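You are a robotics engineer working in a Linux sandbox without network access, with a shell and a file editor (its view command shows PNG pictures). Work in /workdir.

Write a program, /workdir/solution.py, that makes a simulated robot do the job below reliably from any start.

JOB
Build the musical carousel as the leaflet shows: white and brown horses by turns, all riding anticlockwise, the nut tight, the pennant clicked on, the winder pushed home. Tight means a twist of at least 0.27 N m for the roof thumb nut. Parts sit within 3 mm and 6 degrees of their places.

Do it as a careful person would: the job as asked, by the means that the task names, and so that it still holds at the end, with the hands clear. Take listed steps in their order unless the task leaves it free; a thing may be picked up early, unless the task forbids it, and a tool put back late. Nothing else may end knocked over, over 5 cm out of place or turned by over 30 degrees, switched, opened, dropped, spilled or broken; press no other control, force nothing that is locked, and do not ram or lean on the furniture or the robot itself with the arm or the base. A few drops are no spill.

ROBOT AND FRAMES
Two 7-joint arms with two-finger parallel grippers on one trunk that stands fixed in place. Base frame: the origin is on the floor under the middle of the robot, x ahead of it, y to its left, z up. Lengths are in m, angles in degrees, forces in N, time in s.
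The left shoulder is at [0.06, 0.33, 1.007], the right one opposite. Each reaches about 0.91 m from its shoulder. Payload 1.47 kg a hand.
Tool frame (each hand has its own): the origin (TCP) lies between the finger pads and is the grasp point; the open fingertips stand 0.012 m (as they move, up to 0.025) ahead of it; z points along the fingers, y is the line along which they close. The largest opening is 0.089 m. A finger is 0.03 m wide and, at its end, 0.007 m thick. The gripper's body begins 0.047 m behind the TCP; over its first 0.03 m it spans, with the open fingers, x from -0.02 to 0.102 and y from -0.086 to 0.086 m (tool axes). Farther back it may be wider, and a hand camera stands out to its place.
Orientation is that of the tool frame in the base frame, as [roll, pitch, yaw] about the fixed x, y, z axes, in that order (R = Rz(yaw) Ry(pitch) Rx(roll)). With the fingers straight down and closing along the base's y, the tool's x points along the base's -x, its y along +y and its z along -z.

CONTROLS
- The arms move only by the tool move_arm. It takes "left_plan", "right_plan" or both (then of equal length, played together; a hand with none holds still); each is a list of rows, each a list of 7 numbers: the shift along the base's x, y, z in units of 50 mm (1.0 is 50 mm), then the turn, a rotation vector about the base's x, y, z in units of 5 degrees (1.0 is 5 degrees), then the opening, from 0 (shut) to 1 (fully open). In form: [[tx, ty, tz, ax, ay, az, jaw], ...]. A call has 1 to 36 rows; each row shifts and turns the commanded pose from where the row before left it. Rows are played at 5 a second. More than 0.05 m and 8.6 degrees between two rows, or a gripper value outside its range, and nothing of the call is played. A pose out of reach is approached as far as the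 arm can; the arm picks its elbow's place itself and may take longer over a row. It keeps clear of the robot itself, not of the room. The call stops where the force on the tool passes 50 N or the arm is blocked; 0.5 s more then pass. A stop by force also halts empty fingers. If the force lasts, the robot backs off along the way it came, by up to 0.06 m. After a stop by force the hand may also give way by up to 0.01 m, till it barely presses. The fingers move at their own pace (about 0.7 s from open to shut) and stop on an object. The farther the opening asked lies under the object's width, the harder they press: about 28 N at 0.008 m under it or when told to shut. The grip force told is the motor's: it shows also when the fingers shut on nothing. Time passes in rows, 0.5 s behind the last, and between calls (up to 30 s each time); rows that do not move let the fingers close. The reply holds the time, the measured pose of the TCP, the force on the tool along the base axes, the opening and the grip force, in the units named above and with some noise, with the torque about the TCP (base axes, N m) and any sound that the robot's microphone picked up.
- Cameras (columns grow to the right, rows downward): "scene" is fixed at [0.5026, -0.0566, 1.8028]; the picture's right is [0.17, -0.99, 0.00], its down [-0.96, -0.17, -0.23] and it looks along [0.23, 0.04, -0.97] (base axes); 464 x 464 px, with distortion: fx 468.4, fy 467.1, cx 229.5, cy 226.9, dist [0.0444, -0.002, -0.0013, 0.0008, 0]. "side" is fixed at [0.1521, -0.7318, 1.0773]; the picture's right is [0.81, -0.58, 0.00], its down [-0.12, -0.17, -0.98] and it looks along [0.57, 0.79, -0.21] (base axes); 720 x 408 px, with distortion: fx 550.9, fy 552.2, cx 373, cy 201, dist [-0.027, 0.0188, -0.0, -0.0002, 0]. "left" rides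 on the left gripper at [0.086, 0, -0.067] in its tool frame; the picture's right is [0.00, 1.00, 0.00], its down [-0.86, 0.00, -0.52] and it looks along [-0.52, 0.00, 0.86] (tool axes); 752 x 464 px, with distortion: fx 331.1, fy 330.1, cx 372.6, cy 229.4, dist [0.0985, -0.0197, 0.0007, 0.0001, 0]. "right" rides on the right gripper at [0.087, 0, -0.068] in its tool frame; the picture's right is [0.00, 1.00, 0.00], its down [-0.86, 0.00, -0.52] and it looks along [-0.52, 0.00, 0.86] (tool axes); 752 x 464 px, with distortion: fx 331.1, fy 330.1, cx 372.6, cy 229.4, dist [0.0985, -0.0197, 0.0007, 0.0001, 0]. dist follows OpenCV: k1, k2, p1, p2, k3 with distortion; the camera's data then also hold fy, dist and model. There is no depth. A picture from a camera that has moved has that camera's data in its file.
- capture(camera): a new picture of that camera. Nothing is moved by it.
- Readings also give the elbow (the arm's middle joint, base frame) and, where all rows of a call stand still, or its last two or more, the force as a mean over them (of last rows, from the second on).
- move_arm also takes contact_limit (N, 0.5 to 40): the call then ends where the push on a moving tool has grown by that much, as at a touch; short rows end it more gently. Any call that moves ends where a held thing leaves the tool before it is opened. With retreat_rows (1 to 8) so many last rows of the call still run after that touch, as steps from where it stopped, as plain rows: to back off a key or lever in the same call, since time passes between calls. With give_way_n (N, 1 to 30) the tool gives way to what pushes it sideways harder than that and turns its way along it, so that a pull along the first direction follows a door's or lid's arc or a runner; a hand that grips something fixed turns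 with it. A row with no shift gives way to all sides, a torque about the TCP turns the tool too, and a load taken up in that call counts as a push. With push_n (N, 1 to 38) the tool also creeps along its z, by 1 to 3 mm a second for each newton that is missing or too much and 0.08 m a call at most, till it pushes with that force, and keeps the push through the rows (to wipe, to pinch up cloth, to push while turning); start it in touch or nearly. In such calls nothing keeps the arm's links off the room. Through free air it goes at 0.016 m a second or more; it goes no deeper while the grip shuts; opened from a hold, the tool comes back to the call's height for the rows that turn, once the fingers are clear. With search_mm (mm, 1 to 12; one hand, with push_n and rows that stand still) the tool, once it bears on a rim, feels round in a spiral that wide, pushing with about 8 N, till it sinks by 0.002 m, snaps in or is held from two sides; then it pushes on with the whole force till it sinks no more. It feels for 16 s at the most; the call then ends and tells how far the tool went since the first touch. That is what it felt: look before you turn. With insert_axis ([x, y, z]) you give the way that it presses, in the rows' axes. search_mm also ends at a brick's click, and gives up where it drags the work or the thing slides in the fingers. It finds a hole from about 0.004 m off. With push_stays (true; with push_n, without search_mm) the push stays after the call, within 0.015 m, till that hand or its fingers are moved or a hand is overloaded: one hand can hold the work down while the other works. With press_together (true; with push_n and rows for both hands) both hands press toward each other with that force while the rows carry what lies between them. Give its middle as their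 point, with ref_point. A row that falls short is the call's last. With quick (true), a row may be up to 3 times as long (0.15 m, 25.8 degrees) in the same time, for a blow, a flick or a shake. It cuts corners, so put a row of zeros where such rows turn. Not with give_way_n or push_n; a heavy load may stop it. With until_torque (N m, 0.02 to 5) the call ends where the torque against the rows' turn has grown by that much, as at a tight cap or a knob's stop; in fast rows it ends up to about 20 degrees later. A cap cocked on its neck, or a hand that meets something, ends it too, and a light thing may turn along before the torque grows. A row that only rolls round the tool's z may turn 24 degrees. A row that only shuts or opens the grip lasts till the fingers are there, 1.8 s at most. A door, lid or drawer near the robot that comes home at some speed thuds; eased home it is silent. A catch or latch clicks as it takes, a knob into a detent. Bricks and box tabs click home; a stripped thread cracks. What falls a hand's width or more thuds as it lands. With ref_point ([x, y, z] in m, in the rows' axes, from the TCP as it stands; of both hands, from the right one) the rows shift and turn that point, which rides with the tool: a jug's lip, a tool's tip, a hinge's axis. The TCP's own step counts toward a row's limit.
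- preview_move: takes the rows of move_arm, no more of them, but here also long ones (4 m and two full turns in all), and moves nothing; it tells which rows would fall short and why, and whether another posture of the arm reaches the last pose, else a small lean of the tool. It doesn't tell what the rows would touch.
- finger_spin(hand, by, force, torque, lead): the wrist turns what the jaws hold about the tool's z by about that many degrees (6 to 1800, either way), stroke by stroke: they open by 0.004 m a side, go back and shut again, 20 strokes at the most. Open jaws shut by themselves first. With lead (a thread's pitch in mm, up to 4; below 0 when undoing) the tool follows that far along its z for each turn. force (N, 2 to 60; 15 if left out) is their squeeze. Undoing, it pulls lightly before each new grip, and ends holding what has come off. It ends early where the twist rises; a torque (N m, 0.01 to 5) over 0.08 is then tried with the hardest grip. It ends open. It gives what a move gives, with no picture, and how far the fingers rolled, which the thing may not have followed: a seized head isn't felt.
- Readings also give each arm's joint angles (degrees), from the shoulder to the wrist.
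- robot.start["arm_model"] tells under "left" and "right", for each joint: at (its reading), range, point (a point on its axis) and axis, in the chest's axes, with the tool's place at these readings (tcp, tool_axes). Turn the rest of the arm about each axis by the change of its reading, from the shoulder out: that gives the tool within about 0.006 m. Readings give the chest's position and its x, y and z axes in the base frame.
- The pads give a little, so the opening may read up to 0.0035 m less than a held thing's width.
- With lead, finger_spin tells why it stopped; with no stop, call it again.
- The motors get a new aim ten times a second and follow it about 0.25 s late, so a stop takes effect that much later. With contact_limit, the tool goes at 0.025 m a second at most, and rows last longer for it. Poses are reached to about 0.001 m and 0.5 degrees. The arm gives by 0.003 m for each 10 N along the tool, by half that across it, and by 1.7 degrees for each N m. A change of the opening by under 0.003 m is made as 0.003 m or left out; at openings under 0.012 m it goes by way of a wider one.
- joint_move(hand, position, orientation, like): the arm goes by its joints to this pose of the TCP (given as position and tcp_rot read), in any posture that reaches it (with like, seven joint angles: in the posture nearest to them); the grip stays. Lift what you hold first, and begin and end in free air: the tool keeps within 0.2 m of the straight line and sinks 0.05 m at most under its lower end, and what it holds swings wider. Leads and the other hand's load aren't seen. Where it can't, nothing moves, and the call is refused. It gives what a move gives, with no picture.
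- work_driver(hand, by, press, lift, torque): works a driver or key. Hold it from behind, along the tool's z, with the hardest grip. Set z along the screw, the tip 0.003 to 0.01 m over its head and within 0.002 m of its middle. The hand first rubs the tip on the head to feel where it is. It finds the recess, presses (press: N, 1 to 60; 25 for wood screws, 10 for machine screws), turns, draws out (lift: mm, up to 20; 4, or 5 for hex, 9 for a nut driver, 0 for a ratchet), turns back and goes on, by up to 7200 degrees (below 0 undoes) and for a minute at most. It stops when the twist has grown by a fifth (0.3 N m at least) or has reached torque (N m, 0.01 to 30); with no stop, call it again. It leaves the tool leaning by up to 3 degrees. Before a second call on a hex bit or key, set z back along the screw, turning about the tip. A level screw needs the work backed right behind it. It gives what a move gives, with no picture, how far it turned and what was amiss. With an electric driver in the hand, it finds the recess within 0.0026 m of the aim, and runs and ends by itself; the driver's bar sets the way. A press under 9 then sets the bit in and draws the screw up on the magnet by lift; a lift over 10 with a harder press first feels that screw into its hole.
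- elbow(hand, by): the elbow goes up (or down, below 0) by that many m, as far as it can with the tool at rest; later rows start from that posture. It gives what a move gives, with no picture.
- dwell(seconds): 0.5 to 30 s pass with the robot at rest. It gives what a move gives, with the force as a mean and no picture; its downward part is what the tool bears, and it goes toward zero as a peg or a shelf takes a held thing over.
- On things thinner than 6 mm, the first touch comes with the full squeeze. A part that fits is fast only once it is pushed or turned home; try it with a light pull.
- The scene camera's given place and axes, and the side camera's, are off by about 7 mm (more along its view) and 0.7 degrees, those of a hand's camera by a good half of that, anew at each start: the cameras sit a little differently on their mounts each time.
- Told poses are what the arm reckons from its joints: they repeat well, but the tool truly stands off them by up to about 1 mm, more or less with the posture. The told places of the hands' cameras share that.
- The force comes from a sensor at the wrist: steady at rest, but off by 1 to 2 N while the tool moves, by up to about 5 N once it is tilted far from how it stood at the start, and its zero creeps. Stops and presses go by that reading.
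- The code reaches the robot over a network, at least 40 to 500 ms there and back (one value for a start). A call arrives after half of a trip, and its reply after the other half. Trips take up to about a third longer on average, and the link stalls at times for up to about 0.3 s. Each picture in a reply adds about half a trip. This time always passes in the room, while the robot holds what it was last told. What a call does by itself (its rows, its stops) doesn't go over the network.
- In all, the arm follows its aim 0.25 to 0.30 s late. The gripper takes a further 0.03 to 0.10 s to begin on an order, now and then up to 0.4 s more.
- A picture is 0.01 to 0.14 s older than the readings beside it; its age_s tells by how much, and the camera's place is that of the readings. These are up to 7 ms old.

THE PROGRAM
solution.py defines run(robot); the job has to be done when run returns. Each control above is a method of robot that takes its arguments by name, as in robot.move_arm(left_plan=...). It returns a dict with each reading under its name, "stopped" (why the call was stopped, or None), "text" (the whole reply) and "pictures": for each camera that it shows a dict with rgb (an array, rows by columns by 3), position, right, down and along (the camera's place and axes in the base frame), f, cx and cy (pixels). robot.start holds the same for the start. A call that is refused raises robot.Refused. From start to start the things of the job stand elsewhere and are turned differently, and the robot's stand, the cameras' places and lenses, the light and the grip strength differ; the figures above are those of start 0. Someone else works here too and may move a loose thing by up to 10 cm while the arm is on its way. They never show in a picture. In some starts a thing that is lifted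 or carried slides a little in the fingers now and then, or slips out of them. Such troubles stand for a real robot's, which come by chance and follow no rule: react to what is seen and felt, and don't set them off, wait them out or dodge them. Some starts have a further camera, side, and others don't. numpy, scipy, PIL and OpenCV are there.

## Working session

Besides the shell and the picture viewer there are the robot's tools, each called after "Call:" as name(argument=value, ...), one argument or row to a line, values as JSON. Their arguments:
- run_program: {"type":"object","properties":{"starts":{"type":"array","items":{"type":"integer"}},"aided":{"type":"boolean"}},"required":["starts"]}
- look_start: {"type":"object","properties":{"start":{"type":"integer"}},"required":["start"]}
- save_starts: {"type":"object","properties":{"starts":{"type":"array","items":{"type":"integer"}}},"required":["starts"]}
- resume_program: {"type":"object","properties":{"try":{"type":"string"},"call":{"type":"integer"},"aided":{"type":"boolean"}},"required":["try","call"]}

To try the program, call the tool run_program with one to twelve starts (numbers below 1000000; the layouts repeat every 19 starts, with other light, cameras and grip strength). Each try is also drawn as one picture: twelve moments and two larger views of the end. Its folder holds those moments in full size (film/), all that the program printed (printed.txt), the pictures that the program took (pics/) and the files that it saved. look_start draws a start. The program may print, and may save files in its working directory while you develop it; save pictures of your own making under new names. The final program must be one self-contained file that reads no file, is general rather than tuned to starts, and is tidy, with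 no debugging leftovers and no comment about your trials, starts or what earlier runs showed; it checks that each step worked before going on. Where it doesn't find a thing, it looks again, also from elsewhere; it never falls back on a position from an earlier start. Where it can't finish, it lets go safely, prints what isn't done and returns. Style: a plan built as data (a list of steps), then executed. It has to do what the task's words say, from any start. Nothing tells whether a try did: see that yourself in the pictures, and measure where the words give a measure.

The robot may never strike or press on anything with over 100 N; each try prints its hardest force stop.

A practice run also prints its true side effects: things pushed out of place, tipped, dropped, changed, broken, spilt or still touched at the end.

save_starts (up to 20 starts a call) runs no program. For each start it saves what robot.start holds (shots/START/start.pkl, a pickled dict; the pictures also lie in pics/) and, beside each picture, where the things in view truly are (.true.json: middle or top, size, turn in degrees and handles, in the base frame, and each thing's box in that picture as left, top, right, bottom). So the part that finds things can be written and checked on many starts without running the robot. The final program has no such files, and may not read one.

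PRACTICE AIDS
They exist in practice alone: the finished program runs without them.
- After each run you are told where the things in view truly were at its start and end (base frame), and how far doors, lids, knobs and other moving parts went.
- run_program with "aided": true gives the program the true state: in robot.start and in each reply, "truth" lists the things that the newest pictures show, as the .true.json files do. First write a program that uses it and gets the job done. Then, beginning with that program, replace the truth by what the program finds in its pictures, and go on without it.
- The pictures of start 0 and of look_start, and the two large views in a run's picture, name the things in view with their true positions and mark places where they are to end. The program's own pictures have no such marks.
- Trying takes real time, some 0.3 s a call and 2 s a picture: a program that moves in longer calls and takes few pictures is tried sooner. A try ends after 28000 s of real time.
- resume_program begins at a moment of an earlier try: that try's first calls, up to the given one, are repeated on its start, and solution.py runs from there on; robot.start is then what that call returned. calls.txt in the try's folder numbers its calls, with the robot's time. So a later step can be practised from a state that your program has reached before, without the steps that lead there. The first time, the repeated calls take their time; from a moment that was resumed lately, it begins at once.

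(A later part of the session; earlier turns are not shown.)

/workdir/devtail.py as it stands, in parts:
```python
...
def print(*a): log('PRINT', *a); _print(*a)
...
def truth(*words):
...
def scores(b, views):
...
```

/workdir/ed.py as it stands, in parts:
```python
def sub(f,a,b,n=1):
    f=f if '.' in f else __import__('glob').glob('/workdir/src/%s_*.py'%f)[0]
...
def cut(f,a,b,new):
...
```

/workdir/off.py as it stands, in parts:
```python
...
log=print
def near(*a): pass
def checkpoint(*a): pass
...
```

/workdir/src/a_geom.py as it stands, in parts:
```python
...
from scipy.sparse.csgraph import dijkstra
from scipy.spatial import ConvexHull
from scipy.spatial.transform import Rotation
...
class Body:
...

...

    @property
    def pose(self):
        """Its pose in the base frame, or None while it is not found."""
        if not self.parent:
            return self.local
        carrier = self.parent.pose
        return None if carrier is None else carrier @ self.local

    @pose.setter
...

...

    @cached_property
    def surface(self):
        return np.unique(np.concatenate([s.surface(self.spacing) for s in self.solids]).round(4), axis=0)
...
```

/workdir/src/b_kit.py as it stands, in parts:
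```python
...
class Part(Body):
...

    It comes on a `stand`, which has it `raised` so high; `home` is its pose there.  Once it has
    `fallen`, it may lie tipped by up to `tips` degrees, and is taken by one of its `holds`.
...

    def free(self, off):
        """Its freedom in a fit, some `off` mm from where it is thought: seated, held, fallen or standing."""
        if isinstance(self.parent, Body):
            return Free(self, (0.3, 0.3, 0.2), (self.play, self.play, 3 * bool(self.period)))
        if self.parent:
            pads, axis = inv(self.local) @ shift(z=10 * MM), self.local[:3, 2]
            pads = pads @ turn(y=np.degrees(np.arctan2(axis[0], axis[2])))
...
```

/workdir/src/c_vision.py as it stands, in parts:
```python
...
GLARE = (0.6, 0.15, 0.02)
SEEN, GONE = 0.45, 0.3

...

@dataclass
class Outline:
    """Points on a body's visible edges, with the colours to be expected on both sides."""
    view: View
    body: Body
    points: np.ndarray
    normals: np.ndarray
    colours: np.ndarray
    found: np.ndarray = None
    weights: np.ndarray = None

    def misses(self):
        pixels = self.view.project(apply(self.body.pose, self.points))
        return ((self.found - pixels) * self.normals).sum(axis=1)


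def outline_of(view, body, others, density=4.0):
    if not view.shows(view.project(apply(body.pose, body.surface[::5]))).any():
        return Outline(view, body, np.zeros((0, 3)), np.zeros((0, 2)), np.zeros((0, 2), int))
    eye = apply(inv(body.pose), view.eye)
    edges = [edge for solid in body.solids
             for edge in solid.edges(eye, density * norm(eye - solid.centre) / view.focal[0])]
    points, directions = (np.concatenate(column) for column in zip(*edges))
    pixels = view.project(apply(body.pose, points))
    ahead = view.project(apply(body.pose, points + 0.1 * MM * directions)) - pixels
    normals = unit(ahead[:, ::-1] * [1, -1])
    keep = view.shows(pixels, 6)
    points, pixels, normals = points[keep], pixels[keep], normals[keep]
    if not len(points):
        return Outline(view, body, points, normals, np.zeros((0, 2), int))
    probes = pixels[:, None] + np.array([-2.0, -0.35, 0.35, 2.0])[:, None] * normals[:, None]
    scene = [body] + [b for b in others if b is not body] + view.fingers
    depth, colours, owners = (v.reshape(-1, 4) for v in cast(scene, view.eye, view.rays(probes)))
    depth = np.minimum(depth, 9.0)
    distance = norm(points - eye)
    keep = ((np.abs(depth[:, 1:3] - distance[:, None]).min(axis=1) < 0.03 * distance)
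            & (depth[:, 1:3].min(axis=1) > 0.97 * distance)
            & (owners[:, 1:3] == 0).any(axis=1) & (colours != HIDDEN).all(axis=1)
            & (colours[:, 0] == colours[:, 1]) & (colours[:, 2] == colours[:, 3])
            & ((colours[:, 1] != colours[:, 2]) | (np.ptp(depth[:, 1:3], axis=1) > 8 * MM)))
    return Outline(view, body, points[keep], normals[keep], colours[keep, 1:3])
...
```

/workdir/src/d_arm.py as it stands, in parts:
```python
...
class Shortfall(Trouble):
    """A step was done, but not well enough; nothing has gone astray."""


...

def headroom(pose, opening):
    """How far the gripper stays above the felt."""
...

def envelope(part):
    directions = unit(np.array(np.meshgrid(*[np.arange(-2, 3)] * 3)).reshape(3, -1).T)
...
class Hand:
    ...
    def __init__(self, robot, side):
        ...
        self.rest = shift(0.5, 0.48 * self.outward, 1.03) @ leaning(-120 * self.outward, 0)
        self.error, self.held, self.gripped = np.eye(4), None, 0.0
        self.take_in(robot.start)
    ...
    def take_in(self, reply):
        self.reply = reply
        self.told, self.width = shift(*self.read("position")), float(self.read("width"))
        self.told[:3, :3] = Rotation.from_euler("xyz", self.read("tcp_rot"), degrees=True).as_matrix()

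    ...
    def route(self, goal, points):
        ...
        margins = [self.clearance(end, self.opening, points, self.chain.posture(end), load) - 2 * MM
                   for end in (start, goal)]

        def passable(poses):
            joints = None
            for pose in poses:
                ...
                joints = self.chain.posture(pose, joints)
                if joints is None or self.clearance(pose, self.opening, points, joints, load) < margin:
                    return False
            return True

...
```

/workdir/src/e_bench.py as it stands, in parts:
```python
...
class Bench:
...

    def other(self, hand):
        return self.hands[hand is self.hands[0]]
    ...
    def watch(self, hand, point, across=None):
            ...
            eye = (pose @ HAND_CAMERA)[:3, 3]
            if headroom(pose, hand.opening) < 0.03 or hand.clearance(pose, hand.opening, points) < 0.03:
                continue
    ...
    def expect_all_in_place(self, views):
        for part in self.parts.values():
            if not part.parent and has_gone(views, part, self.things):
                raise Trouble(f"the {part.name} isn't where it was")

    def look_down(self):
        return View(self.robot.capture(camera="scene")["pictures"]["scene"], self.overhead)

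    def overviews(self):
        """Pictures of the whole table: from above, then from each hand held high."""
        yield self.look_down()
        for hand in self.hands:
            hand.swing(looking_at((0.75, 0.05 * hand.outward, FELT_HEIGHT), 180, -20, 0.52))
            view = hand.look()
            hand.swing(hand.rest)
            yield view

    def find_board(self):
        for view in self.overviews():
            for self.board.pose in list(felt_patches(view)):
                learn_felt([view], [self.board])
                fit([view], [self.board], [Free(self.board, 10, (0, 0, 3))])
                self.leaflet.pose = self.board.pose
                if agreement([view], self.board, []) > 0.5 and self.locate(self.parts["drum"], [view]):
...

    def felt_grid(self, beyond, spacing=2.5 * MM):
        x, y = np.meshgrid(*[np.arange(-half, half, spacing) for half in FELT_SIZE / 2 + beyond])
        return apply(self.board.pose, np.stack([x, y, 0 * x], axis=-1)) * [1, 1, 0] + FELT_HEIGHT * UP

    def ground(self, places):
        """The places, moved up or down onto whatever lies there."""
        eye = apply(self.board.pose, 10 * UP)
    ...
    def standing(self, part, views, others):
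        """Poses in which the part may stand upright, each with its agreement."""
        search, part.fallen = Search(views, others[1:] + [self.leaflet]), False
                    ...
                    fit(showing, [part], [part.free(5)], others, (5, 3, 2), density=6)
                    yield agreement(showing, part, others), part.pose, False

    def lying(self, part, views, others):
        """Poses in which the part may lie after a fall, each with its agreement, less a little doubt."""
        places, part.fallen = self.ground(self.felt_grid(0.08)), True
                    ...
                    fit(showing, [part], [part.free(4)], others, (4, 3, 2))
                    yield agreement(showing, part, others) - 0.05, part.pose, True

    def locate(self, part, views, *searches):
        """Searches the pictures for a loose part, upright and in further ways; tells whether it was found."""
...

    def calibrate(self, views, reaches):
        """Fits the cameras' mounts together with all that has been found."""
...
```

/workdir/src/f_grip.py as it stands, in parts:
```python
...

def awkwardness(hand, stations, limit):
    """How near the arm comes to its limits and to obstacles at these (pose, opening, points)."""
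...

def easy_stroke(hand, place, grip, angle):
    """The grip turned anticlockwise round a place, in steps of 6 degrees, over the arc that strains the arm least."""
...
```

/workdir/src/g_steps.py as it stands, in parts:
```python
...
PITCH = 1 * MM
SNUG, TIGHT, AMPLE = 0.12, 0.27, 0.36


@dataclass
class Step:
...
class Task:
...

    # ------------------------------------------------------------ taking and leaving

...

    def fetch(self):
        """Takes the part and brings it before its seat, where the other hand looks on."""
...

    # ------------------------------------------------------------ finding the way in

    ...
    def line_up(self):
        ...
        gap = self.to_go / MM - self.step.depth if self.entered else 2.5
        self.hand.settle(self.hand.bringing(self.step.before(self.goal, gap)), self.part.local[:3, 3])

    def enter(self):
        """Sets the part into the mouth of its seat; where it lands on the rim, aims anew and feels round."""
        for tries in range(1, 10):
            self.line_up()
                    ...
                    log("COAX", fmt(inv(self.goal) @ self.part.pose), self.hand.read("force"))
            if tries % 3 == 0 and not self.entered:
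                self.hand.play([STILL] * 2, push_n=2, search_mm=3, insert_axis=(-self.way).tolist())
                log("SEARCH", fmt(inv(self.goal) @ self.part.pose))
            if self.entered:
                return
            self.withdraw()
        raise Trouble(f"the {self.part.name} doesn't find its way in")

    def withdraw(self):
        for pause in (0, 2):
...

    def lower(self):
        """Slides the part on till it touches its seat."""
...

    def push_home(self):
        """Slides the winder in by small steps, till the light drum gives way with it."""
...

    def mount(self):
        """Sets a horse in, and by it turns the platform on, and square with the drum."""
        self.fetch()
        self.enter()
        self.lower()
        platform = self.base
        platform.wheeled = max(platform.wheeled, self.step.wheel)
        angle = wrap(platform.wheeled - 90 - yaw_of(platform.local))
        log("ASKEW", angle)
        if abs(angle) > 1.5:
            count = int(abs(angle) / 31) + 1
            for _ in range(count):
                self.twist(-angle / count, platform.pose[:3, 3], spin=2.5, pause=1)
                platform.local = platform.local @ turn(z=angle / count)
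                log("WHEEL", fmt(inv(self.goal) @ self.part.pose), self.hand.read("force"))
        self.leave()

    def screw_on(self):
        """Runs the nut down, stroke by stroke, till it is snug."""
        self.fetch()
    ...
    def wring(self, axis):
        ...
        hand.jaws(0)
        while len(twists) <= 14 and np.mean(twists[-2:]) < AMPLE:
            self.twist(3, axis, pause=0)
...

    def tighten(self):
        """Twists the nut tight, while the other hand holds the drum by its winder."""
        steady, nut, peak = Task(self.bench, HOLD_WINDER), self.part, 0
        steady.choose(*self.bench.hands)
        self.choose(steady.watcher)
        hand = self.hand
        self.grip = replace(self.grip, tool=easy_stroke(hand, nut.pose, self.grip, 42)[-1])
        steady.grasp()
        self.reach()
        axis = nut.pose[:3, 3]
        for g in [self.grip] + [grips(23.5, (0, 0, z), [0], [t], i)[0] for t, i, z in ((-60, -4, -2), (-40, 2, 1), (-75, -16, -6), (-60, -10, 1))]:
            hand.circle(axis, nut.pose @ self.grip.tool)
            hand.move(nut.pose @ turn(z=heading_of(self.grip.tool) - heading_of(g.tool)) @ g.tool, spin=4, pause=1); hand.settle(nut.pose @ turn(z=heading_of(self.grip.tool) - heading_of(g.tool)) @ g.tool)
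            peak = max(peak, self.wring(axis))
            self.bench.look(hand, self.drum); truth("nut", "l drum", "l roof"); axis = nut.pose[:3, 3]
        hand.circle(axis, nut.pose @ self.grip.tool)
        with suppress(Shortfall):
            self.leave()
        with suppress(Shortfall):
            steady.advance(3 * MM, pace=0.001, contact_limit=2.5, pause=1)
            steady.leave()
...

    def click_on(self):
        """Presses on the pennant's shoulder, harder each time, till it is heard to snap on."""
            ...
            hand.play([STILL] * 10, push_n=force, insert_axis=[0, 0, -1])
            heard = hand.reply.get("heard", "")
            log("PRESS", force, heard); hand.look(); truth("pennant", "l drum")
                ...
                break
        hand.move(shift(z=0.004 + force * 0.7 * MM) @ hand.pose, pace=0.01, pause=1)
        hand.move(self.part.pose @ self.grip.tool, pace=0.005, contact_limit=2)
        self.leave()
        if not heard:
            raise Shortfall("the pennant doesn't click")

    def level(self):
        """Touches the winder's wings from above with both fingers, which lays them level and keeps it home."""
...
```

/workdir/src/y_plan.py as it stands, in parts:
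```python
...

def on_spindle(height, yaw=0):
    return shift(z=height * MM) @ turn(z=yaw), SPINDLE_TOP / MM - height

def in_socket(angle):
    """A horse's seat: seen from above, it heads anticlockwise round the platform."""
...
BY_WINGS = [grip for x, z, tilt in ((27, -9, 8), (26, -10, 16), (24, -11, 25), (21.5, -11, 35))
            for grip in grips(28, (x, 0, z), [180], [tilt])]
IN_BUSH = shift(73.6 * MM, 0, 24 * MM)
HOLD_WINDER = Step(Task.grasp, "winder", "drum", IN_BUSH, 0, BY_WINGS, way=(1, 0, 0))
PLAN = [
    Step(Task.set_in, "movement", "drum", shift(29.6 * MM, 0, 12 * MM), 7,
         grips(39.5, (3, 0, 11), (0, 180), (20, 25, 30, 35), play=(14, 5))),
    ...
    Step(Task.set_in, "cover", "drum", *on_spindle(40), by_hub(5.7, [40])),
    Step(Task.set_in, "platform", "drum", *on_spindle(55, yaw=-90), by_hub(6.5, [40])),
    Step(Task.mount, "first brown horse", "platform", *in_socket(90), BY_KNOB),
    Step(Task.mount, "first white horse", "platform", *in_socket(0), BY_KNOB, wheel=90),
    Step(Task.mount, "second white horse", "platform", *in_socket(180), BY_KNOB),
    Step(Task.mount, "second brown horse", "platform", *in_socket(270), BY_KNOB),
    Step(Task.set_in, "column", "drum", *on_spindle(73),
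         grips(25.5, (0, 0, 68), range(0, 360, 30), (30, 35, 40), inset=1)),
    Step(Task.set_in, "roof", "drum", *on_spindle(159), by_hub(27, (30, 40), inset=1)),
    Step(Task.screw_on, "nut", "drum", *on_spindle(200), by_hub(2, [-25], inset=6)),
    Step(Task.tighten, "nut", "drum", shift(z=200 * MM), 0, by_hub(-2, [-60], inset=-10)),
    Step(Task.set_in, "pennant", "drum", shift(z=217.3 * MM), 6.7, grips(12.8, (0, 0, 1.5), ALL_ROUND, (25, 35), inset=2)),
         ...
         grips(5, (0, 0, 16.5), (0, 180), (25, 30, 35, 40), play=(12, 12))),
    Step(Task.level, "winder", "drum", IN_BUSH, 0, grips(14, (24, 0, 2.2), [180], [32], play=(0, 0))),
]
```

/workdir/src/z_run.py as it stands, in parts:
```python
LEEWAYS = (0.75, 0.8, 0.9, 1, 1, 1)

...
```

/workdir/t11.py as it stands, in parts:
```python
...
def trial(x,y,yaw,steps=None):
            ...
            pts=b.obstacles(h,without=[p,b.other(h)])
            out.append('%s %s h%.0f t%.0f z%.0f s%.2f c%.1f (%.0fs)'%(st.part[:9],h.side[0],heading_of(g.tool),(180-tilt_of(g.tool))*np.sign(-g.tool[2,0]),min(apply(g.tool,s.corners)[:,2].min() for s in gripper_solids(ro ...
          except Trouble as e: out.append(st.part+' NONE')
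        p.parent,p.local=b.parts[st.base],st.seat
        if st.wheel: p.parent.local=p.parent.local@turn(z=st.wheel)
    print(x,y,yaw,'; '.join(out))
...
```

View /workdir/v/a.png

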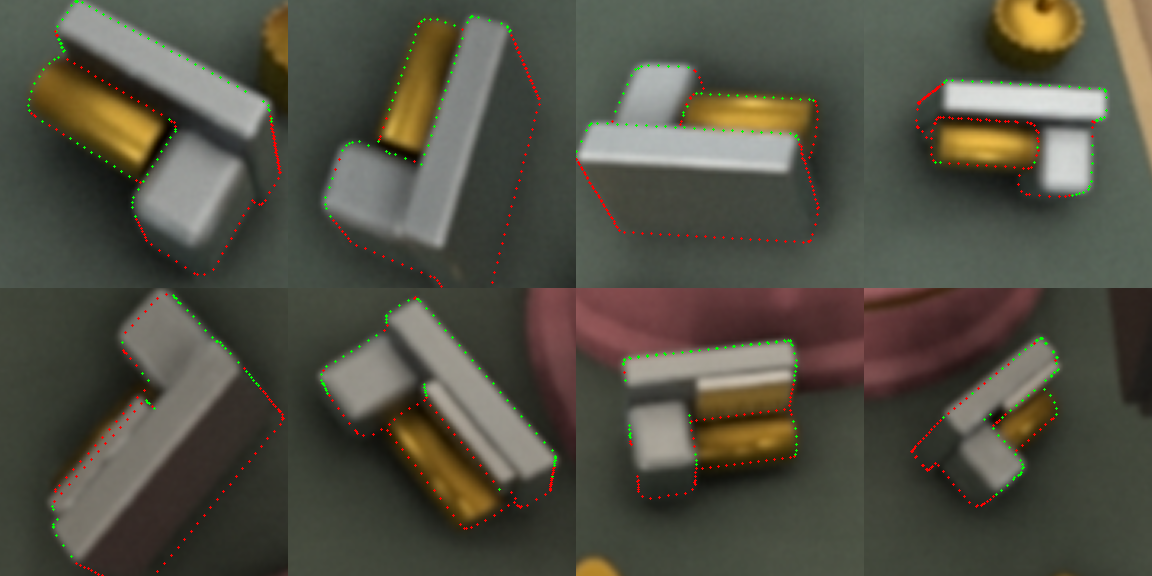

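```bash
cd /workdir && grep -h "| heard" runs/033*/log.txt runs/034*/log.txt | sort | uniq -c; python - <<'E'
from ed import *
sub('a','''    @property
    def middle(self):''','''    def free(self, off):
        """Its freedom in a fit: none, unless it is a part."""
        return Free(self, 0, 0)

    @property
    def middle(self):''')
sub('a','''    @cached_property
    def surface(self):''','''    @property
    def lowest(self):
        return apply(self.pose, self.surface)[:, 2].min()

    @cached_property
    def surface(self):''')
sub('c','SEEN, GONE = 0.45, 0.3','SEEN, FAINT, GONE = 0.45, 0.37, 0.3')
# --- arm
sub('d','''    """A step was done, but not well enough; nothing has gone astray."""
''','''    """A step was done, but could be done better; nothing has gone astray."""

    def __init__(self, text, bearable=False):
        super().__init__(text)
        self.bearable = bearable


class NoGrip(Trouble):
    """A part can't be taken as it lies."""
''')
cut('d','def headroom','def envelope','''def underside(pose, opening, load=None):
    """The height of the lowest point of the gripper and its load."""
    solids = gripper_solids(round(opening / MM)) + ([load] if load else [])
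    return (np.concatenate([solid.corners for solid in solids]) @ pose[2, :3]).min() + pose[2, 3]


''')
sub('d','self.error, self.held, self.gripped = np.eye(4), None, 0.0','self.error, self.held, self.gripped, self.heard = np.eye(4), None, 0.0, ""')
sub('d','''        self.reply = reply
''','''        self.reply = reply
        self.heard += str(reply.get("heard") or "")
''')
sub('d','''                   for end in (start, goal)]

''','''                   for end in (start, goal)]
        floor = min(FELT_HEIGHT + 0.015, *[underside(end, self.opening, load) - 2 * MM for end in (start, goal)])

''')
sub('d','''                if joints is None or self.clearance(pose, self.opening, points, joints, load) < margin:
                    return False
''','''                if (joints is None or underside(pose, self.opening, load) < floor
                        or self.clearance(pose, self.opening, points, joints, load) < margin):
                    return False
''')
# --- bench
sub('e','''    def other(self, hand):''','''    @property
    def lost(self):
        return [part for part in self.parts.values() if part.local is None]

    def named(self, name):
        return self.parts.get(name, self.board)

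    def other(self, hand):''')
sub('e','headroom(pose, hand.opening) < 0.03','underside(pose, hand.opening) < FELT_HEIGHT + 0.03')
sub('e','if not part.parent and has_gone(views, part, self.things):','if not part.parent and part.pose is not None and has_gone(views, part, self.things):')
sub('e','''    def felt_grid(self, beyond, spacing=2.5 * MM):
        x, y = np.meshgrid(*[np.arange(-half, half, spacing) for half in FELT_SIZE / 2 + beyond])
''','''    def felt_grid(self, beyond, spacing=2.5 * MM):
        """Places on the felt and so far beyond it, as far as the table goes in front."""
        side, back = FELT_SIZE / 2
        x, y = np.meshgrid(np.arange(-side - beyond, side + beyond, spacing),
                           np.arange(-back - min(beyond, 0.03), back + beyond, spacing))
''')
sub('e','"""Poses in which the part may stand upright, each with its agreement."""','"""Poses in which the part may stand upright: their agreement, the doubt about them, and the pose."""')
sub('e','yield agreement(showing, part, others), part.pose, False','yield agreement(showing, part, others), 0, part.pose')
sub('e','"""Poses in which the part may lie after a fall, each with its agreement, less a little doubt."""','"""The same for poses in which it may lie after a fall; those that sink into the ground are doubtful."""')
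sub('e','''                    yield agreement(showing, part, others) - 0.05, part.pose, True
''','''                    sunk = min(spot[2], FELT_HEIGHT) - part.lowest
                    yield agreement(showing, part, others), 0.05 + 30 * max(0, sunk - 2 * MM), part.pose
''')
cut('e','    def locate(self','    def calibrate','''    def locate(self, part, views, fallen=False, least=SEEN):
        """Searches the pictures for a loose part, which may have fallen; tells whether it was found."""
        found = []
        for search in [self.standing] + [self.lying] * (fallen and part.tips > 0):
            part.pose = None
            found += [each for each in search(part, views, self.things) if each[0] > least]
        log("LOCATE", part.name, *["%.2f/%d" % (s - d, tilt_of(p)) for s, d, p in sorted(found, key=lambda f: f[1] - f[0])[:7]])
        _, doubt, part.pose = max(found, key=lambda each: each[0] - each[1], default=(0, 1, None))
        part.fallen = doubt > 0
        if part.home is None and not part.fallen:
            part.home = shift(*part.pose[:2, 3], self.board.pose[2, 3]) @ turn(z=yaw_of(part.pose))
            self.stands += [Body("stand", part.stand, part.home)] * bool(part.stand)
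        return part.pose is not None

    def tour(self, look, veer=0):
        """Pictures of the board from both hands, which stay well above whatever may stand on it."""
        drum = self.parts["drum"]
        spindle = apply(drum.home if drum.pose is None else drum.pose,
                        Lathe([(45, 100, ANY), (45, 215, ANY), (0, 215)]).surface(0.01))
        unknown = np.r_[self.felt_grid(0, 0.016).reshape(-1, 3) + 0.1 * UP, spindle]
        views = []
        for hand in self.hands:
            hand.opening = WIDEST
            for out, back, heading, tilt, distance in SURVEY:
                point = apply(self.board.pose, (-hand.outward * out, back, 0))
                point[2] = FELT_HEIGHT
                with suppress(Trouble):
                    self.travel(hand, looking_at(point, hand.outward * (heading + veer), tilt, distance), unknown)
                    views.append(look(hand))
            self.travel(hand, hand.rest, unknown)
        return views

''')
cut('e','''        for part in self.parts.values():
            if self.locate(part, views) and part.stand:''',None,'''        for part in self.parts.values():
            self.locate(part, views)
        self.calibrate(views + [overview], (4, 2))
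        self.seek(views)

    def review(self):
        """Looks the board over again for loose parts that aren't where they were."""
        views = self.tour(self.look)
        for part in self.parts.values():
            if not part.parent and part.pose is not None:
                if refit(best_views(views, part.middle, 3), part, self.things) < SEEN:
                    part.pose = None
        self.seek(views)

    def seek(self, views):
        """Searches for the lost parts in these pictures, and then in new ones from elsewhere."""
        for veer, least in ((0, SEEN), (35, FAINT), (-35, FAINT)):
            if veer and self.lost:
                views = views + self.tour(self.look, veer)
            for part in self.lost:
                if self.locate(part, views, fallen=True, least=least): log("FOUND", part.name, fmt(part.pose)); near(part)
''')
sub('b','It comes on a `stand`, which has it `raised` so high; `home` is its pose there.  Once it has','It comes on a `stand`, which has it `raised` so high above its `home` on the felt.  Once it has')
# --- grips
cut('f','def awkwardness','def easy_stroke','''def grips_as_it_lies(part):
    """Grips from above at the part's holds, with the fingers closing level; those by a pad's edge cost more."""
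    found = []
    for rank, (width, frames) in enumerate(part.holds):
        slopes = np.abs((part.pose @ frames)[:, 2, 1])
        level = frames[slopes < min(slopes.min() + 0.04, 0.5)]
        for frame, tilt, aside, deep in product(level[::len(level) // 13 + 1], ALL_ROUND,
                                                (-12, -9, -5, 0, 5, 9, 12), (2, 3.5, 5.5, 9, 15)):
            tool = frame @ leaning(0, tilt) @ shift(aside * MM, 0, deep * MM - fingertips(width))
            if (part.pose @ tool)[2, 2] < -0.35:
                cost = rank + 3 / deep + 3 / (15 - abs(aside))
                found.append(Grip(tool, width, width + 14 * MM, width + 12 * MM, cost))
    return found


def awkwardness(hand, stations, points, limit):
    """How near the arm comes to its limits and to the points, at these poses with these openings."""
    total = 0
    for pose, opening in stations:
        joints = hand.chain.posture(pose) if total < limit else None
        if joints is None:
            return np.inf
        total += strain(joints) ** 12 + 3 * MM / max(hand.clearance(pose, opening, points, joints), 1e-6)
    return total


def fits(grip, part):
    """Whether the fingers touch the part nowhere but where they grip it."""
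    points = apply(inv(grip.tool), part.surface)
    return all(solid.distance(points) > 0 for opening in (grip.width + 2.5 * MM, grip.loose, grip.wide)
               for solid in gripper_solids(round(opening / MM)))


def choose_grip(bench, step, hands):
    """The hand, grip and seat with which the part is best taken and set in."""
    part, base, felt = bench.named(step.part), bench.named(step.base), bench.board.pose[2, 3]
    ground, seats = min(felt, part.lowest), step.seats(part, base)
    possible = [grip for grip in step.grips
                if underside(part.pose @ grip.tool, grip.width) > ground + 0.4 * MM and fits(grip, part)]
    wheeled = [turn(z=share * (step.wheel - base.wheeled)) for share in (0.5, 1) if step.wheel]
    best, choice = 15.0, None
    for hand in hands:
        other = bench.other(hand)
        points = bench.obstacles(hand, without=[part] + [other] * (not other.held))
        takes = [part.pose @ grip.tool for grip in possible]
        costs = np.add.outer([grip.cost + awkwardness(hand, [(take, grip.wide), (take @ BACK_OFF, grip.wide)], points, best)
                              for grip, take in zip(possible, takes)], [cost for cost, _ in seats])
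        costs += 2 * max(0, -hand.outward * part.pose[1, 3])
        for which, where in zip(*np.unravel_index(np.argsort(costs, axis=None), costs.shape)):
            if costs[which, where] > best:
                break
            grip, seat = possible[which], seats[where][1]
            leave, *later = [base.pose @ onward @ seat @ grip.tool for onward in (np.eye(4), *wheeled)]
            if underside(leave, grip.width) < felt + 0.4 * MM:
                continue
            swing = abs(hand.chain.wound(takes[which]) - hand.chain.wound(leave))
            cost = costs[which, where] + swing / 600 + 2 * (swing > 15) + 3 * (swing > 200)
            stations = [(pose @ back, grip.loose) for pose in (leave, *later) for back in (np.eye(4), BACK_OFF)]
            stations.append((base.pose @ step.before(seat) @ grip.tool, grip.width))
            cost += awkwardness(hand, stations, points, best - cost)
            if cost < best:
                best, choice = cost, (hand, grip, seat)
    if choice is None:
        raise NoGrip(f"no hand can take the {part.name} as it lies")
    return choice


''')
# --- steps
cut('g','@dataclass\nclass Step','    # ------------------------------------------------------------ taking and leaving','''@dataclass
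class Step:
    """An action on a part, whose seat is entered for `depth` mm against `way`; both are in the base's frame.

    Once it sits, the hand turns with it about the base's axis by `wheel` degrees.
    """
    action: Callable
    part: str
    base: str
    seat: np.ndarray
    depth: float
    grips: list
    way: tuple = (0, 0, 1)
    wheel: int = 0

    def __str__(self):
        return f"{self.action.__name__.replace('_', ' ')} the {self.part}"

    def seats(self, part, base):
        """The seat with its cost, turned in ways that make no difference to the part; best as it came."""
        lying = yaw_of(part.pose) - yaw_of(base.pose @ self.seat if part.parent else base.pose)
        nearest = lying - wrap(lying, part.period) if part.period else lying
        return [(4 * abs(count), self.seat @ turn(z=nearest + count * (part.period or 30)))
                for count in ((0, -1, 1) if part.period < 360 else (0,))]

    def before(self, seat, gap=6):
        """The part's pose `gap` mm short of where it begins to go in."""
        return shift(*np.array(self.way) * (self.depth + gap) * MM) @ seat


class Detour(Step):
    """Sets a part down on the board so that it can be taken better; its `seat` is a list of costs and poses."""

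    def seats(self, part, base):
        return [(cost, inv(base.pose) @ pose) for cost, pose in self.seat]


def detours(bench, part):
    """The step that stands an awkwardly lying part upright, and the one that first lays it in the open."""
    others = np.concatenate([apply(thing.pose, thing.surface) for thing in bench.things[1:] if thing is not part])
    places, home, tree = bench.felt_grid(-0.04, 0.01).reshape(-1, 3), part.home, KDTree(others[:, :2])
    if home is None:
        home = bench.board.pose
    room, spots = tree.query(places[:, :2])[0] - np.abs(places[:, 0] - 0.66) / 4, []
    for _ in range(4):
        spots.append(shift(*(places[room.argmax()] - home[:3, 3])[:2]) @ home)
        room[norm(places - spots[-1][:3, 3]) < 0.07] = -1

    def clear(seats):
        return [(cost, seat) for cost, seat in seats if tree.query(apply(seat, part.surface)[:, :2])[0].min() > 8 * MM]

    tilt, axis, yaws = tilt_of(part.pose), unit(np.cross(part.pose[2, :3], UP)), range(-150, 181, 30)
    choices = grips_as_it_lies(part)
    if part.stand is HOLDER:
        horses = np.array([thing.pose[:3, 3] for thing in bench.things if isinstance(thing, Part) and thing is not part])
        empty = [stand.pose for stand in bench.stands
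                 if stand.solids is HOLDER and norm(horses - stand.pose[:3, 3]).min() > 0.015]
        seats = [(abs(yaw) / 45, holder @ turn(z=yaw)) for holder in empty for yaw in yaws]
    else:
        leans = [lean for lean in (0, 8, 16, 24) if lean <= tilt / 2] + [90] * int(tilt > 140)
        seats = clear((min(lean, 50) / 10 + abs(yaw) / 90 * (part.period == 360),
                       spot @ turn(z=yaw) @ part.resting(turn(*lean * axis)))
                      for spot in (home, *spots) for yaw in yaws for lean in leans)
    yield Detour(Task.set_down, part.name, "board", seats, 13 * (part.stand is HOLDER), choices)
    lying = [spot @ turn(z=yaw) @ part.resting(turn(*90 * axis)) for spot in spots for yaw in yaws if tilt > 30]
    yield Detour(Task.set_down, part.name, "board", clear((2 + 2 * seat[0, 2], seat) for seat in lying), 0, choices)


class Task:
    """One go at a step, which may use the share `leeway` of the job's tolerances."""

    def __init__(self, bench, step, leeway=1.0):
        self.bench, self.step, self.leeway = bench, step, leeway
        self.part, self.base, self.drum = map(bench.named, (step.part, step.base, "drum"))
        self.hand = self.watcher = self.grip = self.seat = self.came_from = None

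    @property
    def goal(self):
        return self.base.pose @ self.seat

    @property
    def way(self):
        return self.base.pose[:3, :3] @ self.step.way

    @property
    def to_go(self):
        return (self.part.pose[:3, 3] - self.goal[:3, 3]) @ self.way

    @property
    def entered(self):
        beside = norm((self.part.pose - self.goal)[:3, 3] - self.to_go * self.way)
        return beside < 5 * MM and self.to_go < (self.step.depth - 4) * MM

    def advance(self, distance, **options):
        return self.hand.move(shift(*-self.way * distance) @ self.hand.pose, **options)

    def before(self, gap=6):
        """The tool's pose that has the part `gap` mm short of where it begins to go in."""
        return self.hand.bringing(self.base.pose @ self.step.before(self.seat, gap))

    def attempt(self):
        for part in (self.drum, self.part):
            if part.pose is None:
                raise Trouble(f"the {part.name} is not to be found")
        try:
            self.step.action(self)
        except Trouble:
            checkpoint("trouble")
            with suppress(Trouble):
                self.give_up()
            raise

''')
cut('g','    def fetch(self):','    # ------------------------------------------------------------ finding the way in','''    def carry(self):
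        """Takes the part and brings it before its seat, where the other hand looks on."""
        self.grasp()
        hand, part = self.hand, self.part
        off = inv(hand.pose) @ part.pose @ self.grip.tool
        self.came_from, part.parent = part.pose, hand
        part.local = shift(off[0, 3], 0, off[2, 3]) @ turn(y=rotvec(off)[1]) @ inv(self.grip.tool)
        if not self.entered:
            hand.move(shift(z=0.025) @ hand.pose, pace=0.008)
            self.bench.travel(hand, self.before())
        self.bench.watch(self.watcher, part.pose[:3, 3], heading_of(hand.pose))
        checkpoint("lined " + part.name)

    def fetch(self):
        """Chooses a grip and carries the part; one that lies awkwardly is first set down better."""
        for _ in range(4):
            with suppress(NoGrip):
                self.choose(*self.bench.hands)
                return self.carry()
            if self.part.parent:
                self.judge(0)
            for step in detours(self.bench, self.part):
                with suppress(NoGrip):
                    detour = Task(self.bench, step)
                    detour.choose(*self.bench.hands)
                    detour.attempt()
                    break
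            else:
                break
        raise NoGrip(f"no hand can take the {self.part.name} as it lies")

    def let_go(self):
        self.hand.held = None
        self.hand.jaws(self.grip.loose)
        self.hand.move(self.hand.pose @ BACK_OFF, pace=0.015, pause=2)

    def leave(self):
        """Lets go and checks in the pictures that the part sits in its place."""
        bench, part = self.bench, self.part
        part.parent, part.local, part.fallen = self.base, self.step.seat, False
        self.let_go()
        views = [bench.look(each, self.drum, self.base) for each in bench.hands]
        refit(views, part, bench.things)
        for _ in range(2):
            fit(views, [part], [Free(part, 2, (2, 2, 4 * bool(part.period)))], bench.things, (6, 3, 2))
        log("LEFT", part.name, fmt(inv(self.step.seat) @ part.local), scores(bench, views)); near(part, self.base)
        if agreement(views, part, bench.things) < SEEN:
            part.attach(None)
            raise Trouble(f"the {part.name} isn't to be seen in its place")
        self.judge(self.leeway)

    def judge(self, leeway):
        off = inv(self.step.seat) @ self.part.local
        distance, angle = norm(off[:3, 3]) / MM, norm(rotvec(off))
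        if max(distance / 3, angle / 6) > leeway:
            raise Shortfall(f"the {self.part.name} sits {distance:.1f} mm and {angle:.1f} degrees off",
                            bearable=distance < 3 and angle < 6)

    def give_up(self):
        """Sets a part that is still held down where it came from, unless it is in its seat already."""
        hand, part = self.hand, self.part
        if hand and part.parent is hand:
            try:
                if not self.entered and self.withdraw(0.012):
                    self.bench.travel(hand, hand.bringing(shift(z=0.02) @ self.came_from))
                    hand.feel(hand.bringing(self.came_from))
            finally:
                part.attach(None)

''')
sub('g','self.hand.settle(self.hand.bringing(self.step.before(self.goal, gap)), self.part.local[:3, 3])','self.hand.settle(self.before(gap), self.part.local[:3, 3])')
sub('g','for tries in range(1, 10):','for tries in range(1, 13):')
sub('g','tries % 3 == 0','tries % 4 == 0')
sub('g','''            if self.entered:
                return
            self.withdraw()
''','''            if self.entered:
                return
            self.withdraw((self.step.depth + 6) * MM - self.to_go)
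''')
cut('g','    def withdraw(self):','    def lower(self):','''    def withdraw(self, distance):
        """Draws the part back from its seat; tells whether it came freely."""
        goal = shift(*self.way * distance) @ self.hand.pose
        self.advance(-2 * MM, pause=1)
        return self.hand.feel(goal)

''')
sub('g','''            self.withdraw()
        raise Trouble("the winder''','''            self.advance(self.to_go - (self.step.depth + 6) * MM, pace=0.005, pause=2)
        raise Trouble("the winder''')
sub('g','''    def push_home(self):''','''    def set_down(self):
        """Stands a part in a holder or sets it on the felt, and finds how it has settled there."""
        bench, part = self.bench, self.part
        self.carry()
        if self.step.depth:
            self.enter()
        else:
            self.line_up()
        self.lower()
        part.attach(None)
        part.fallen = tilt_of(part.pose) > 45
        if not part.fallen:
            part.pose = shift(*part.pose[:2, 3], bench.board.pose[2, 3]) @ turn(z=yaw_of(part.pose))
        self.let_go()
        views = [bench.look(each) for each in bench.hands]
        if refit(views, part, bench.things) < SEEN:
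            raise Trouble(f"the {part.name} didn't stay as it was set down")
        log("DOWN", part.name, fmt(part.pose), scores(bench, views)); near(part)

    def push_home(self):''')
cut('g','    def mount(self):','    def screw_on(self):','''    def mount(self):
        """Sets a horse in and by it turns the platform square with the drum.

        It is left leaning forward in its socket, since one that leans sideways swings round in time.
        """
        self.fetch()
        self.enter()
        self.lower()
        hand, platform = self.hand, self.base
        while platform.wheeled < self.step.wheel:
            self.twist(-30, platform.pose[:3, 3], spin=2.5, pause=1)
            platform.local, platform.wheeled = platform.local @ turn(z=30), platform.wheeled + 30
        self.sight()
        log("ASKEW", fmt(platform.local), fmt(inv(self.goal) @ self.part.pose))
        platform.local = shift(*platform.local[:2, 3]) @ PLATFORM_SEAT @ turn(z=platform.wheeled)
        hand.settle(hand.bringing(self.goal @ LEAN_FORWARD), self.part.local[:3, 3])
        self.leave()

''')
cut('g','    def tighten(self):','    def click_on(self):','''    def tighten(self):
        """Twists the nut tight, while the other hand holds the drum by its winder."""
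        steady, nut, peak = Task(self.bench, HOLD_WINDER), self.part, 0
        steady.part.local = steady.step.seat
        steady.choose(*self.bench.hands)
        steady.grasp()
        self.choose(steady.watcher)
        self.reach()
        for enough in (AMPLE, AMPLE - 0.03, TIGHT):
            peak = max(peak, self.wring(nut.pose[:3, 3]))
            self.bench.look(self.hand, self.drum); truth("nut", "l drum", "l roof")
            self.hand.circle(nut.pose[:3, 3], nut.pose @ self.grip.tool)
            if peak >= enough:
                break
        steady.let_go()
        self.leave()
        if peak < TIGHT:
            raise Shortfall(f"the fingers slip on the nut at {peak:.2f} N m")

''')
sub('g','while len(twists) <= 14 and','while 3 * len(twists) <= -self.step.wheel and')
cut('g','''            heard = hand.reply.get("heard", "")''','''        hand.move(shift(z=0.004 + force''','''            clicked = any("snap" in each.heard for each in self.bench.hands)
            log("PRESS", force, clicked)
            if clicked:
                break
''')
sub('g','if not heard:','if not clicked:')
cut('g','    def level(self):',None,'''    def touch_up(self):
        """Nudges the winder's wings with both fingers' slanting ends, which lays it level and pushes it home."""
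        self.part.local = self.step.seat
        self.choose(*self.bench.hands)
        self.bench.park(self.watcher)
        self.reach()
        self.bench.watch(self.watcher, self.part.pose[:3, 3], heading_of(self.hand.pose))
        start = self.hand.pose
        self.advance(16 * MM, pace=0.001, contact_limit=2.5, pause=1)
        log("LEVEL", (self.hand.pose - start)[:3, 3] * 1000, self.hand.read("force"))
        self.hand.move(shift(z=8 * MM) @ self.hand.pose, pace=0.002)
        self.leave()
''')
sub('g','SNUG, TIGHT, AMPLE = 0.12, 0.27, 0.36\n','''SNUG, TIGHT, AMPLE = 0.12, 0.27, 0.36
PLATFORM_SEAT = shift(z=55 * MM) @ turn(z=-90)
LEAN_FORWARD = shift(z=6 * MM) @ turn(y=2.5) @ shift(z=-6 * MM)
''')
sub('a','import ConvexHull','import ConvexHull, KDTree')
# --- plan
cut('y','def on_spindle','def in_socket','''def on_spindle(height, seat=None):
    return shift(z=height * MM) if seat is None else seat, SPINDLE_TOP / MM - height


''')
sub('y','*on_spindle(55, yaw=-90)','*on_spindle(55, PLATFORM_SEAT)')
sub('y','''            for grip in grips(28, (x, 0, z), [180], [tilt])]
''','''            for grip in grips(28, (x, 0, z), [180], [tilt])] + grips(28, (16.5, 0, -2), [180], [0], cost=3)
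''')
sub('y','29.6 * MM','29.3 * MM')
cut('y','    Step(Task.mount, "first brown','    Step(Task.set_in, "column"','''    Step(Task.mount, "first brown horse", "platform", *in_socket(90), BY_KNOB),
    Step(Task.mount, "second brown horse", "platform", *in_socket(270), BY_KNOB, wheel=90),
    Step(Task.mount, "first white horse", "platform", *in_socket(180), BY_KNOB),
    Step(Task.mount, "second white horse", "platform", *in_socket(0), BY_KNOB),
''')
sub('y','"nut", "drum", *on_spindle(200), by_hub','"nut", "drum", shift(z=200 * MM), 12.7, by_hub')
sub('y','by_hub(-2, [-60], inset=-10)),','grips(23.5, (0, 0, -2), range(150, 271, 10), [-60], inset=-10),\n         wheel=-42),')
sub('y','Step(Task.level, "winder", "drum", IN_BUSH, 0, grips(14, (24, 0, 2.2), [180], [32], play=(0, 0))),','Step(Task.touch_up, "winder", "drum", IN_BUSH, 0, grips(14, (38, 0, -4), [180], [35], play=(0, 0)), way=(1, 0, 0)),')
cut('z','LEEWAYS =','def run','''LEEWAYS = (0.7, 0.75, 0.8, 0.9, 1, 1, 1)


def carry_out(bench, step):
    """Does a step; after a mishap it takes stock and begins the step anew."""
    for leeway in LEEWAYS[:-1]:
        try:
            return Task(bench, step, leeway).attempt()
        except Trouble as trouble:
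            if isinstance(trouble, Shortfall) and trouble.bearable and leeway == 1:
                return None
            print(f"Once more, since {trouble}.")
            if not isinstance(trouble, Shortfall):
                with suppress(Trouble):
                    bench.stand_back()
                    bench.review()
    return Task(bench, step).attempt()


''')
sub('z','LEEWAYS = (0.7, 0.75, 0.8, 0.9, 1, 1, 1)','LEEWAYS = (0.7, 0.75, 0.8, 0.85, 0.9, 1)'); sub('z','LEEWAYS[:-1]','LEEWAYS')
sub('t11.py','st.before(b.parts[st.base].pose@seat)','b.parts[st.base].pose@st.before(seat)')
sub('t11.py',"if st.wheel: p.parent.local=p.parent.local@turn(z=st.wheel)","if st.wheel>0: p.parent.local=p.parent.local@turn(z=st.wheel); p.parent.wheeled=90")
sub('t11.py',"'%s %s h","'%s y%.0f %s h"); sub('t11.py',"(st.part[:9],","(st.part[:9],yaw_of(seat),")
E
timeout 560 python t11.py
```

```text
      3   | heard: snap
     12   | heard: thud
0.71 0 -90 movement y0 r h180 t25 z11 s0.57 c4.2 (0s); winder y-0 r h180 t25 z-11 s0.50 c6.8 (0s); cover y-0 l h30 t40 z6 s0.73 c9.1 (0s); platform y180 l h-60 t40 z7 s0.59 c6.5 (0s); first bro y180 r h-150 t-20 z68 s0.67 c9.5 (4s); second br y-0 r h-30 t-30 z68 s0.80 c12.8 (4s); first whi y-90 r h-30 t-40 z68 s0.65 c14.6 (3s); second wh y90 r h-150 t-20 z68 s0.67 c9.5 (4s); column y-0 r h150 t35 z68 s0.79 c8.6 (0s); roof y180 r h-30 t40 z27 s0.72 c13.1 (0s); nut y-0 l h-60 t-25 z2 s0.83 c4.6 (0s); nut y0 r h-90 t-60 z-2 s0.94 c4.6 (0s); pennant y0 r h170 t35 z1 s0.65 c4.0 (0s); pennant y0 l h0 t40 z16 s0.73 c6.6 (0s); winder y0 r h180 t35 z-4 s0.46 c13.3 (0s)
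0.71 0.015 -90 movement y0 r h180 t25 z11 s0.57 c4.2 (0s); winder y-0 r h180 t25 z-11 s0.51 c6.8 (0s); cover y-0 l h30 t40 z6 s0.72 c9.1 (0s); platform y180 l h-60 t40 z7 s0.59 c6.5 (0s); first bro y180 r h-150 t-20 z68 s0.66 c9.5 (4s); second br y-0 r h-20 t-30 z68 s0.69 c9.5 (4s); first whi y-90 r h-30 t-40 z68 s0.75 c14.6 (4s); second wh y90 r h-150 t-20 z68 s0.66 c9.5 (4s); column y-0 r h150 t35 z68 s0.80 c8.6 (0s); roof y180 r h-30 t40 z27 s0.73 c13.1 (0s); nut y-0 l h-60 t-25 z2 s0.73 c4.6 (0s); nut y0 r h-90 t-60 z-2 s0.92 c4.6 (0s); pennant y0 r h170 t35 z1 s0.66 c4.0 (0s); pennant y0 l h0 t40 z16 s0.69 c6.6 (0s); winder y0 r h180 t35 z-4 s0.47 c13.3 (0s)
0.72 0.03 -88 movement y0 r h180 t25 z11 s0.75 c4.2 (0s); winder y-0 r h180 t25 z-11 s0.55 c6.8 (0s); cover y-2 l h30 t40 z6 s0.70 c9.1 (0s); platform y180 l h-60 t40 z7 s0.59 c6.5 (0s); first bro y180 r h-150 t-20 z68 s0.62 c9.5 (4s); second br y-0 r h-20 t-30 z68 s0.83 c9.5 (4s); first whi y-90 r h-20 t-40 z68 s0.62 c12.3 (4s); second wh y90 r h-150 t-20 z68 s0.62 c9.5 (4s); column y-2 r h150 t35 z68 s0.81 c9.3 (0s); roof y180 r h-30 t40 z27 s0.74 c13.1 (0s); nut y-2 l h-60 t-25 z2 s0.73 c4.5 (0s); nut y0 r h-90 t-60 z-2 s0.95 c4.6 (0s); pennant y0 r h170 t35 z1 s0.78 c4.0 (0s); pennant y0 l h0 t40 z16 s0.70 c6.6 (0s); winder y0 r h180 t35 z-4 s0.53 c13.3 (0s)
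0.7 -0.02 -93 movement y0 r h180 t25 z11 s0.56 c4.2 (0s); winder NONE; cover y3 l h30 t40 z6 s0.75 c9.1 (0s); platform y180 l h-60 t40 z7 s0.60 c6.5 (0s); first bro y-180 r h-150 t-20 z68 s0.71 c9.5 (4s); second br y0 r h-30 t-30 z68 s0.67 c12.8 (4s); first whi y-90 r h-30 t-40 z68 s0.56 c14.6 (3s); second wh y90 r h-150 t-20 z68 s0.71 c9.5 (4s); column y3 r h180 t40 z68 s0.74 c12.8 (0s); roof y180 r h-30 t40 z27 s0.74 c13.1 (0s); nut y3 r h-120 t-25 z2 s0.63 c4.6 (0s); nut y0 r h-90 t-60 z-2 s0.90 c4.6 (0s); pennant y0 r h170 t35 z1 s0.64 c4.0 (0s); pennant y0 r h180 t35 z16 s0.61 c6.9 (0s); winder y0 r h180 t35 z-4 s0.52 c13.3 (0s)
```

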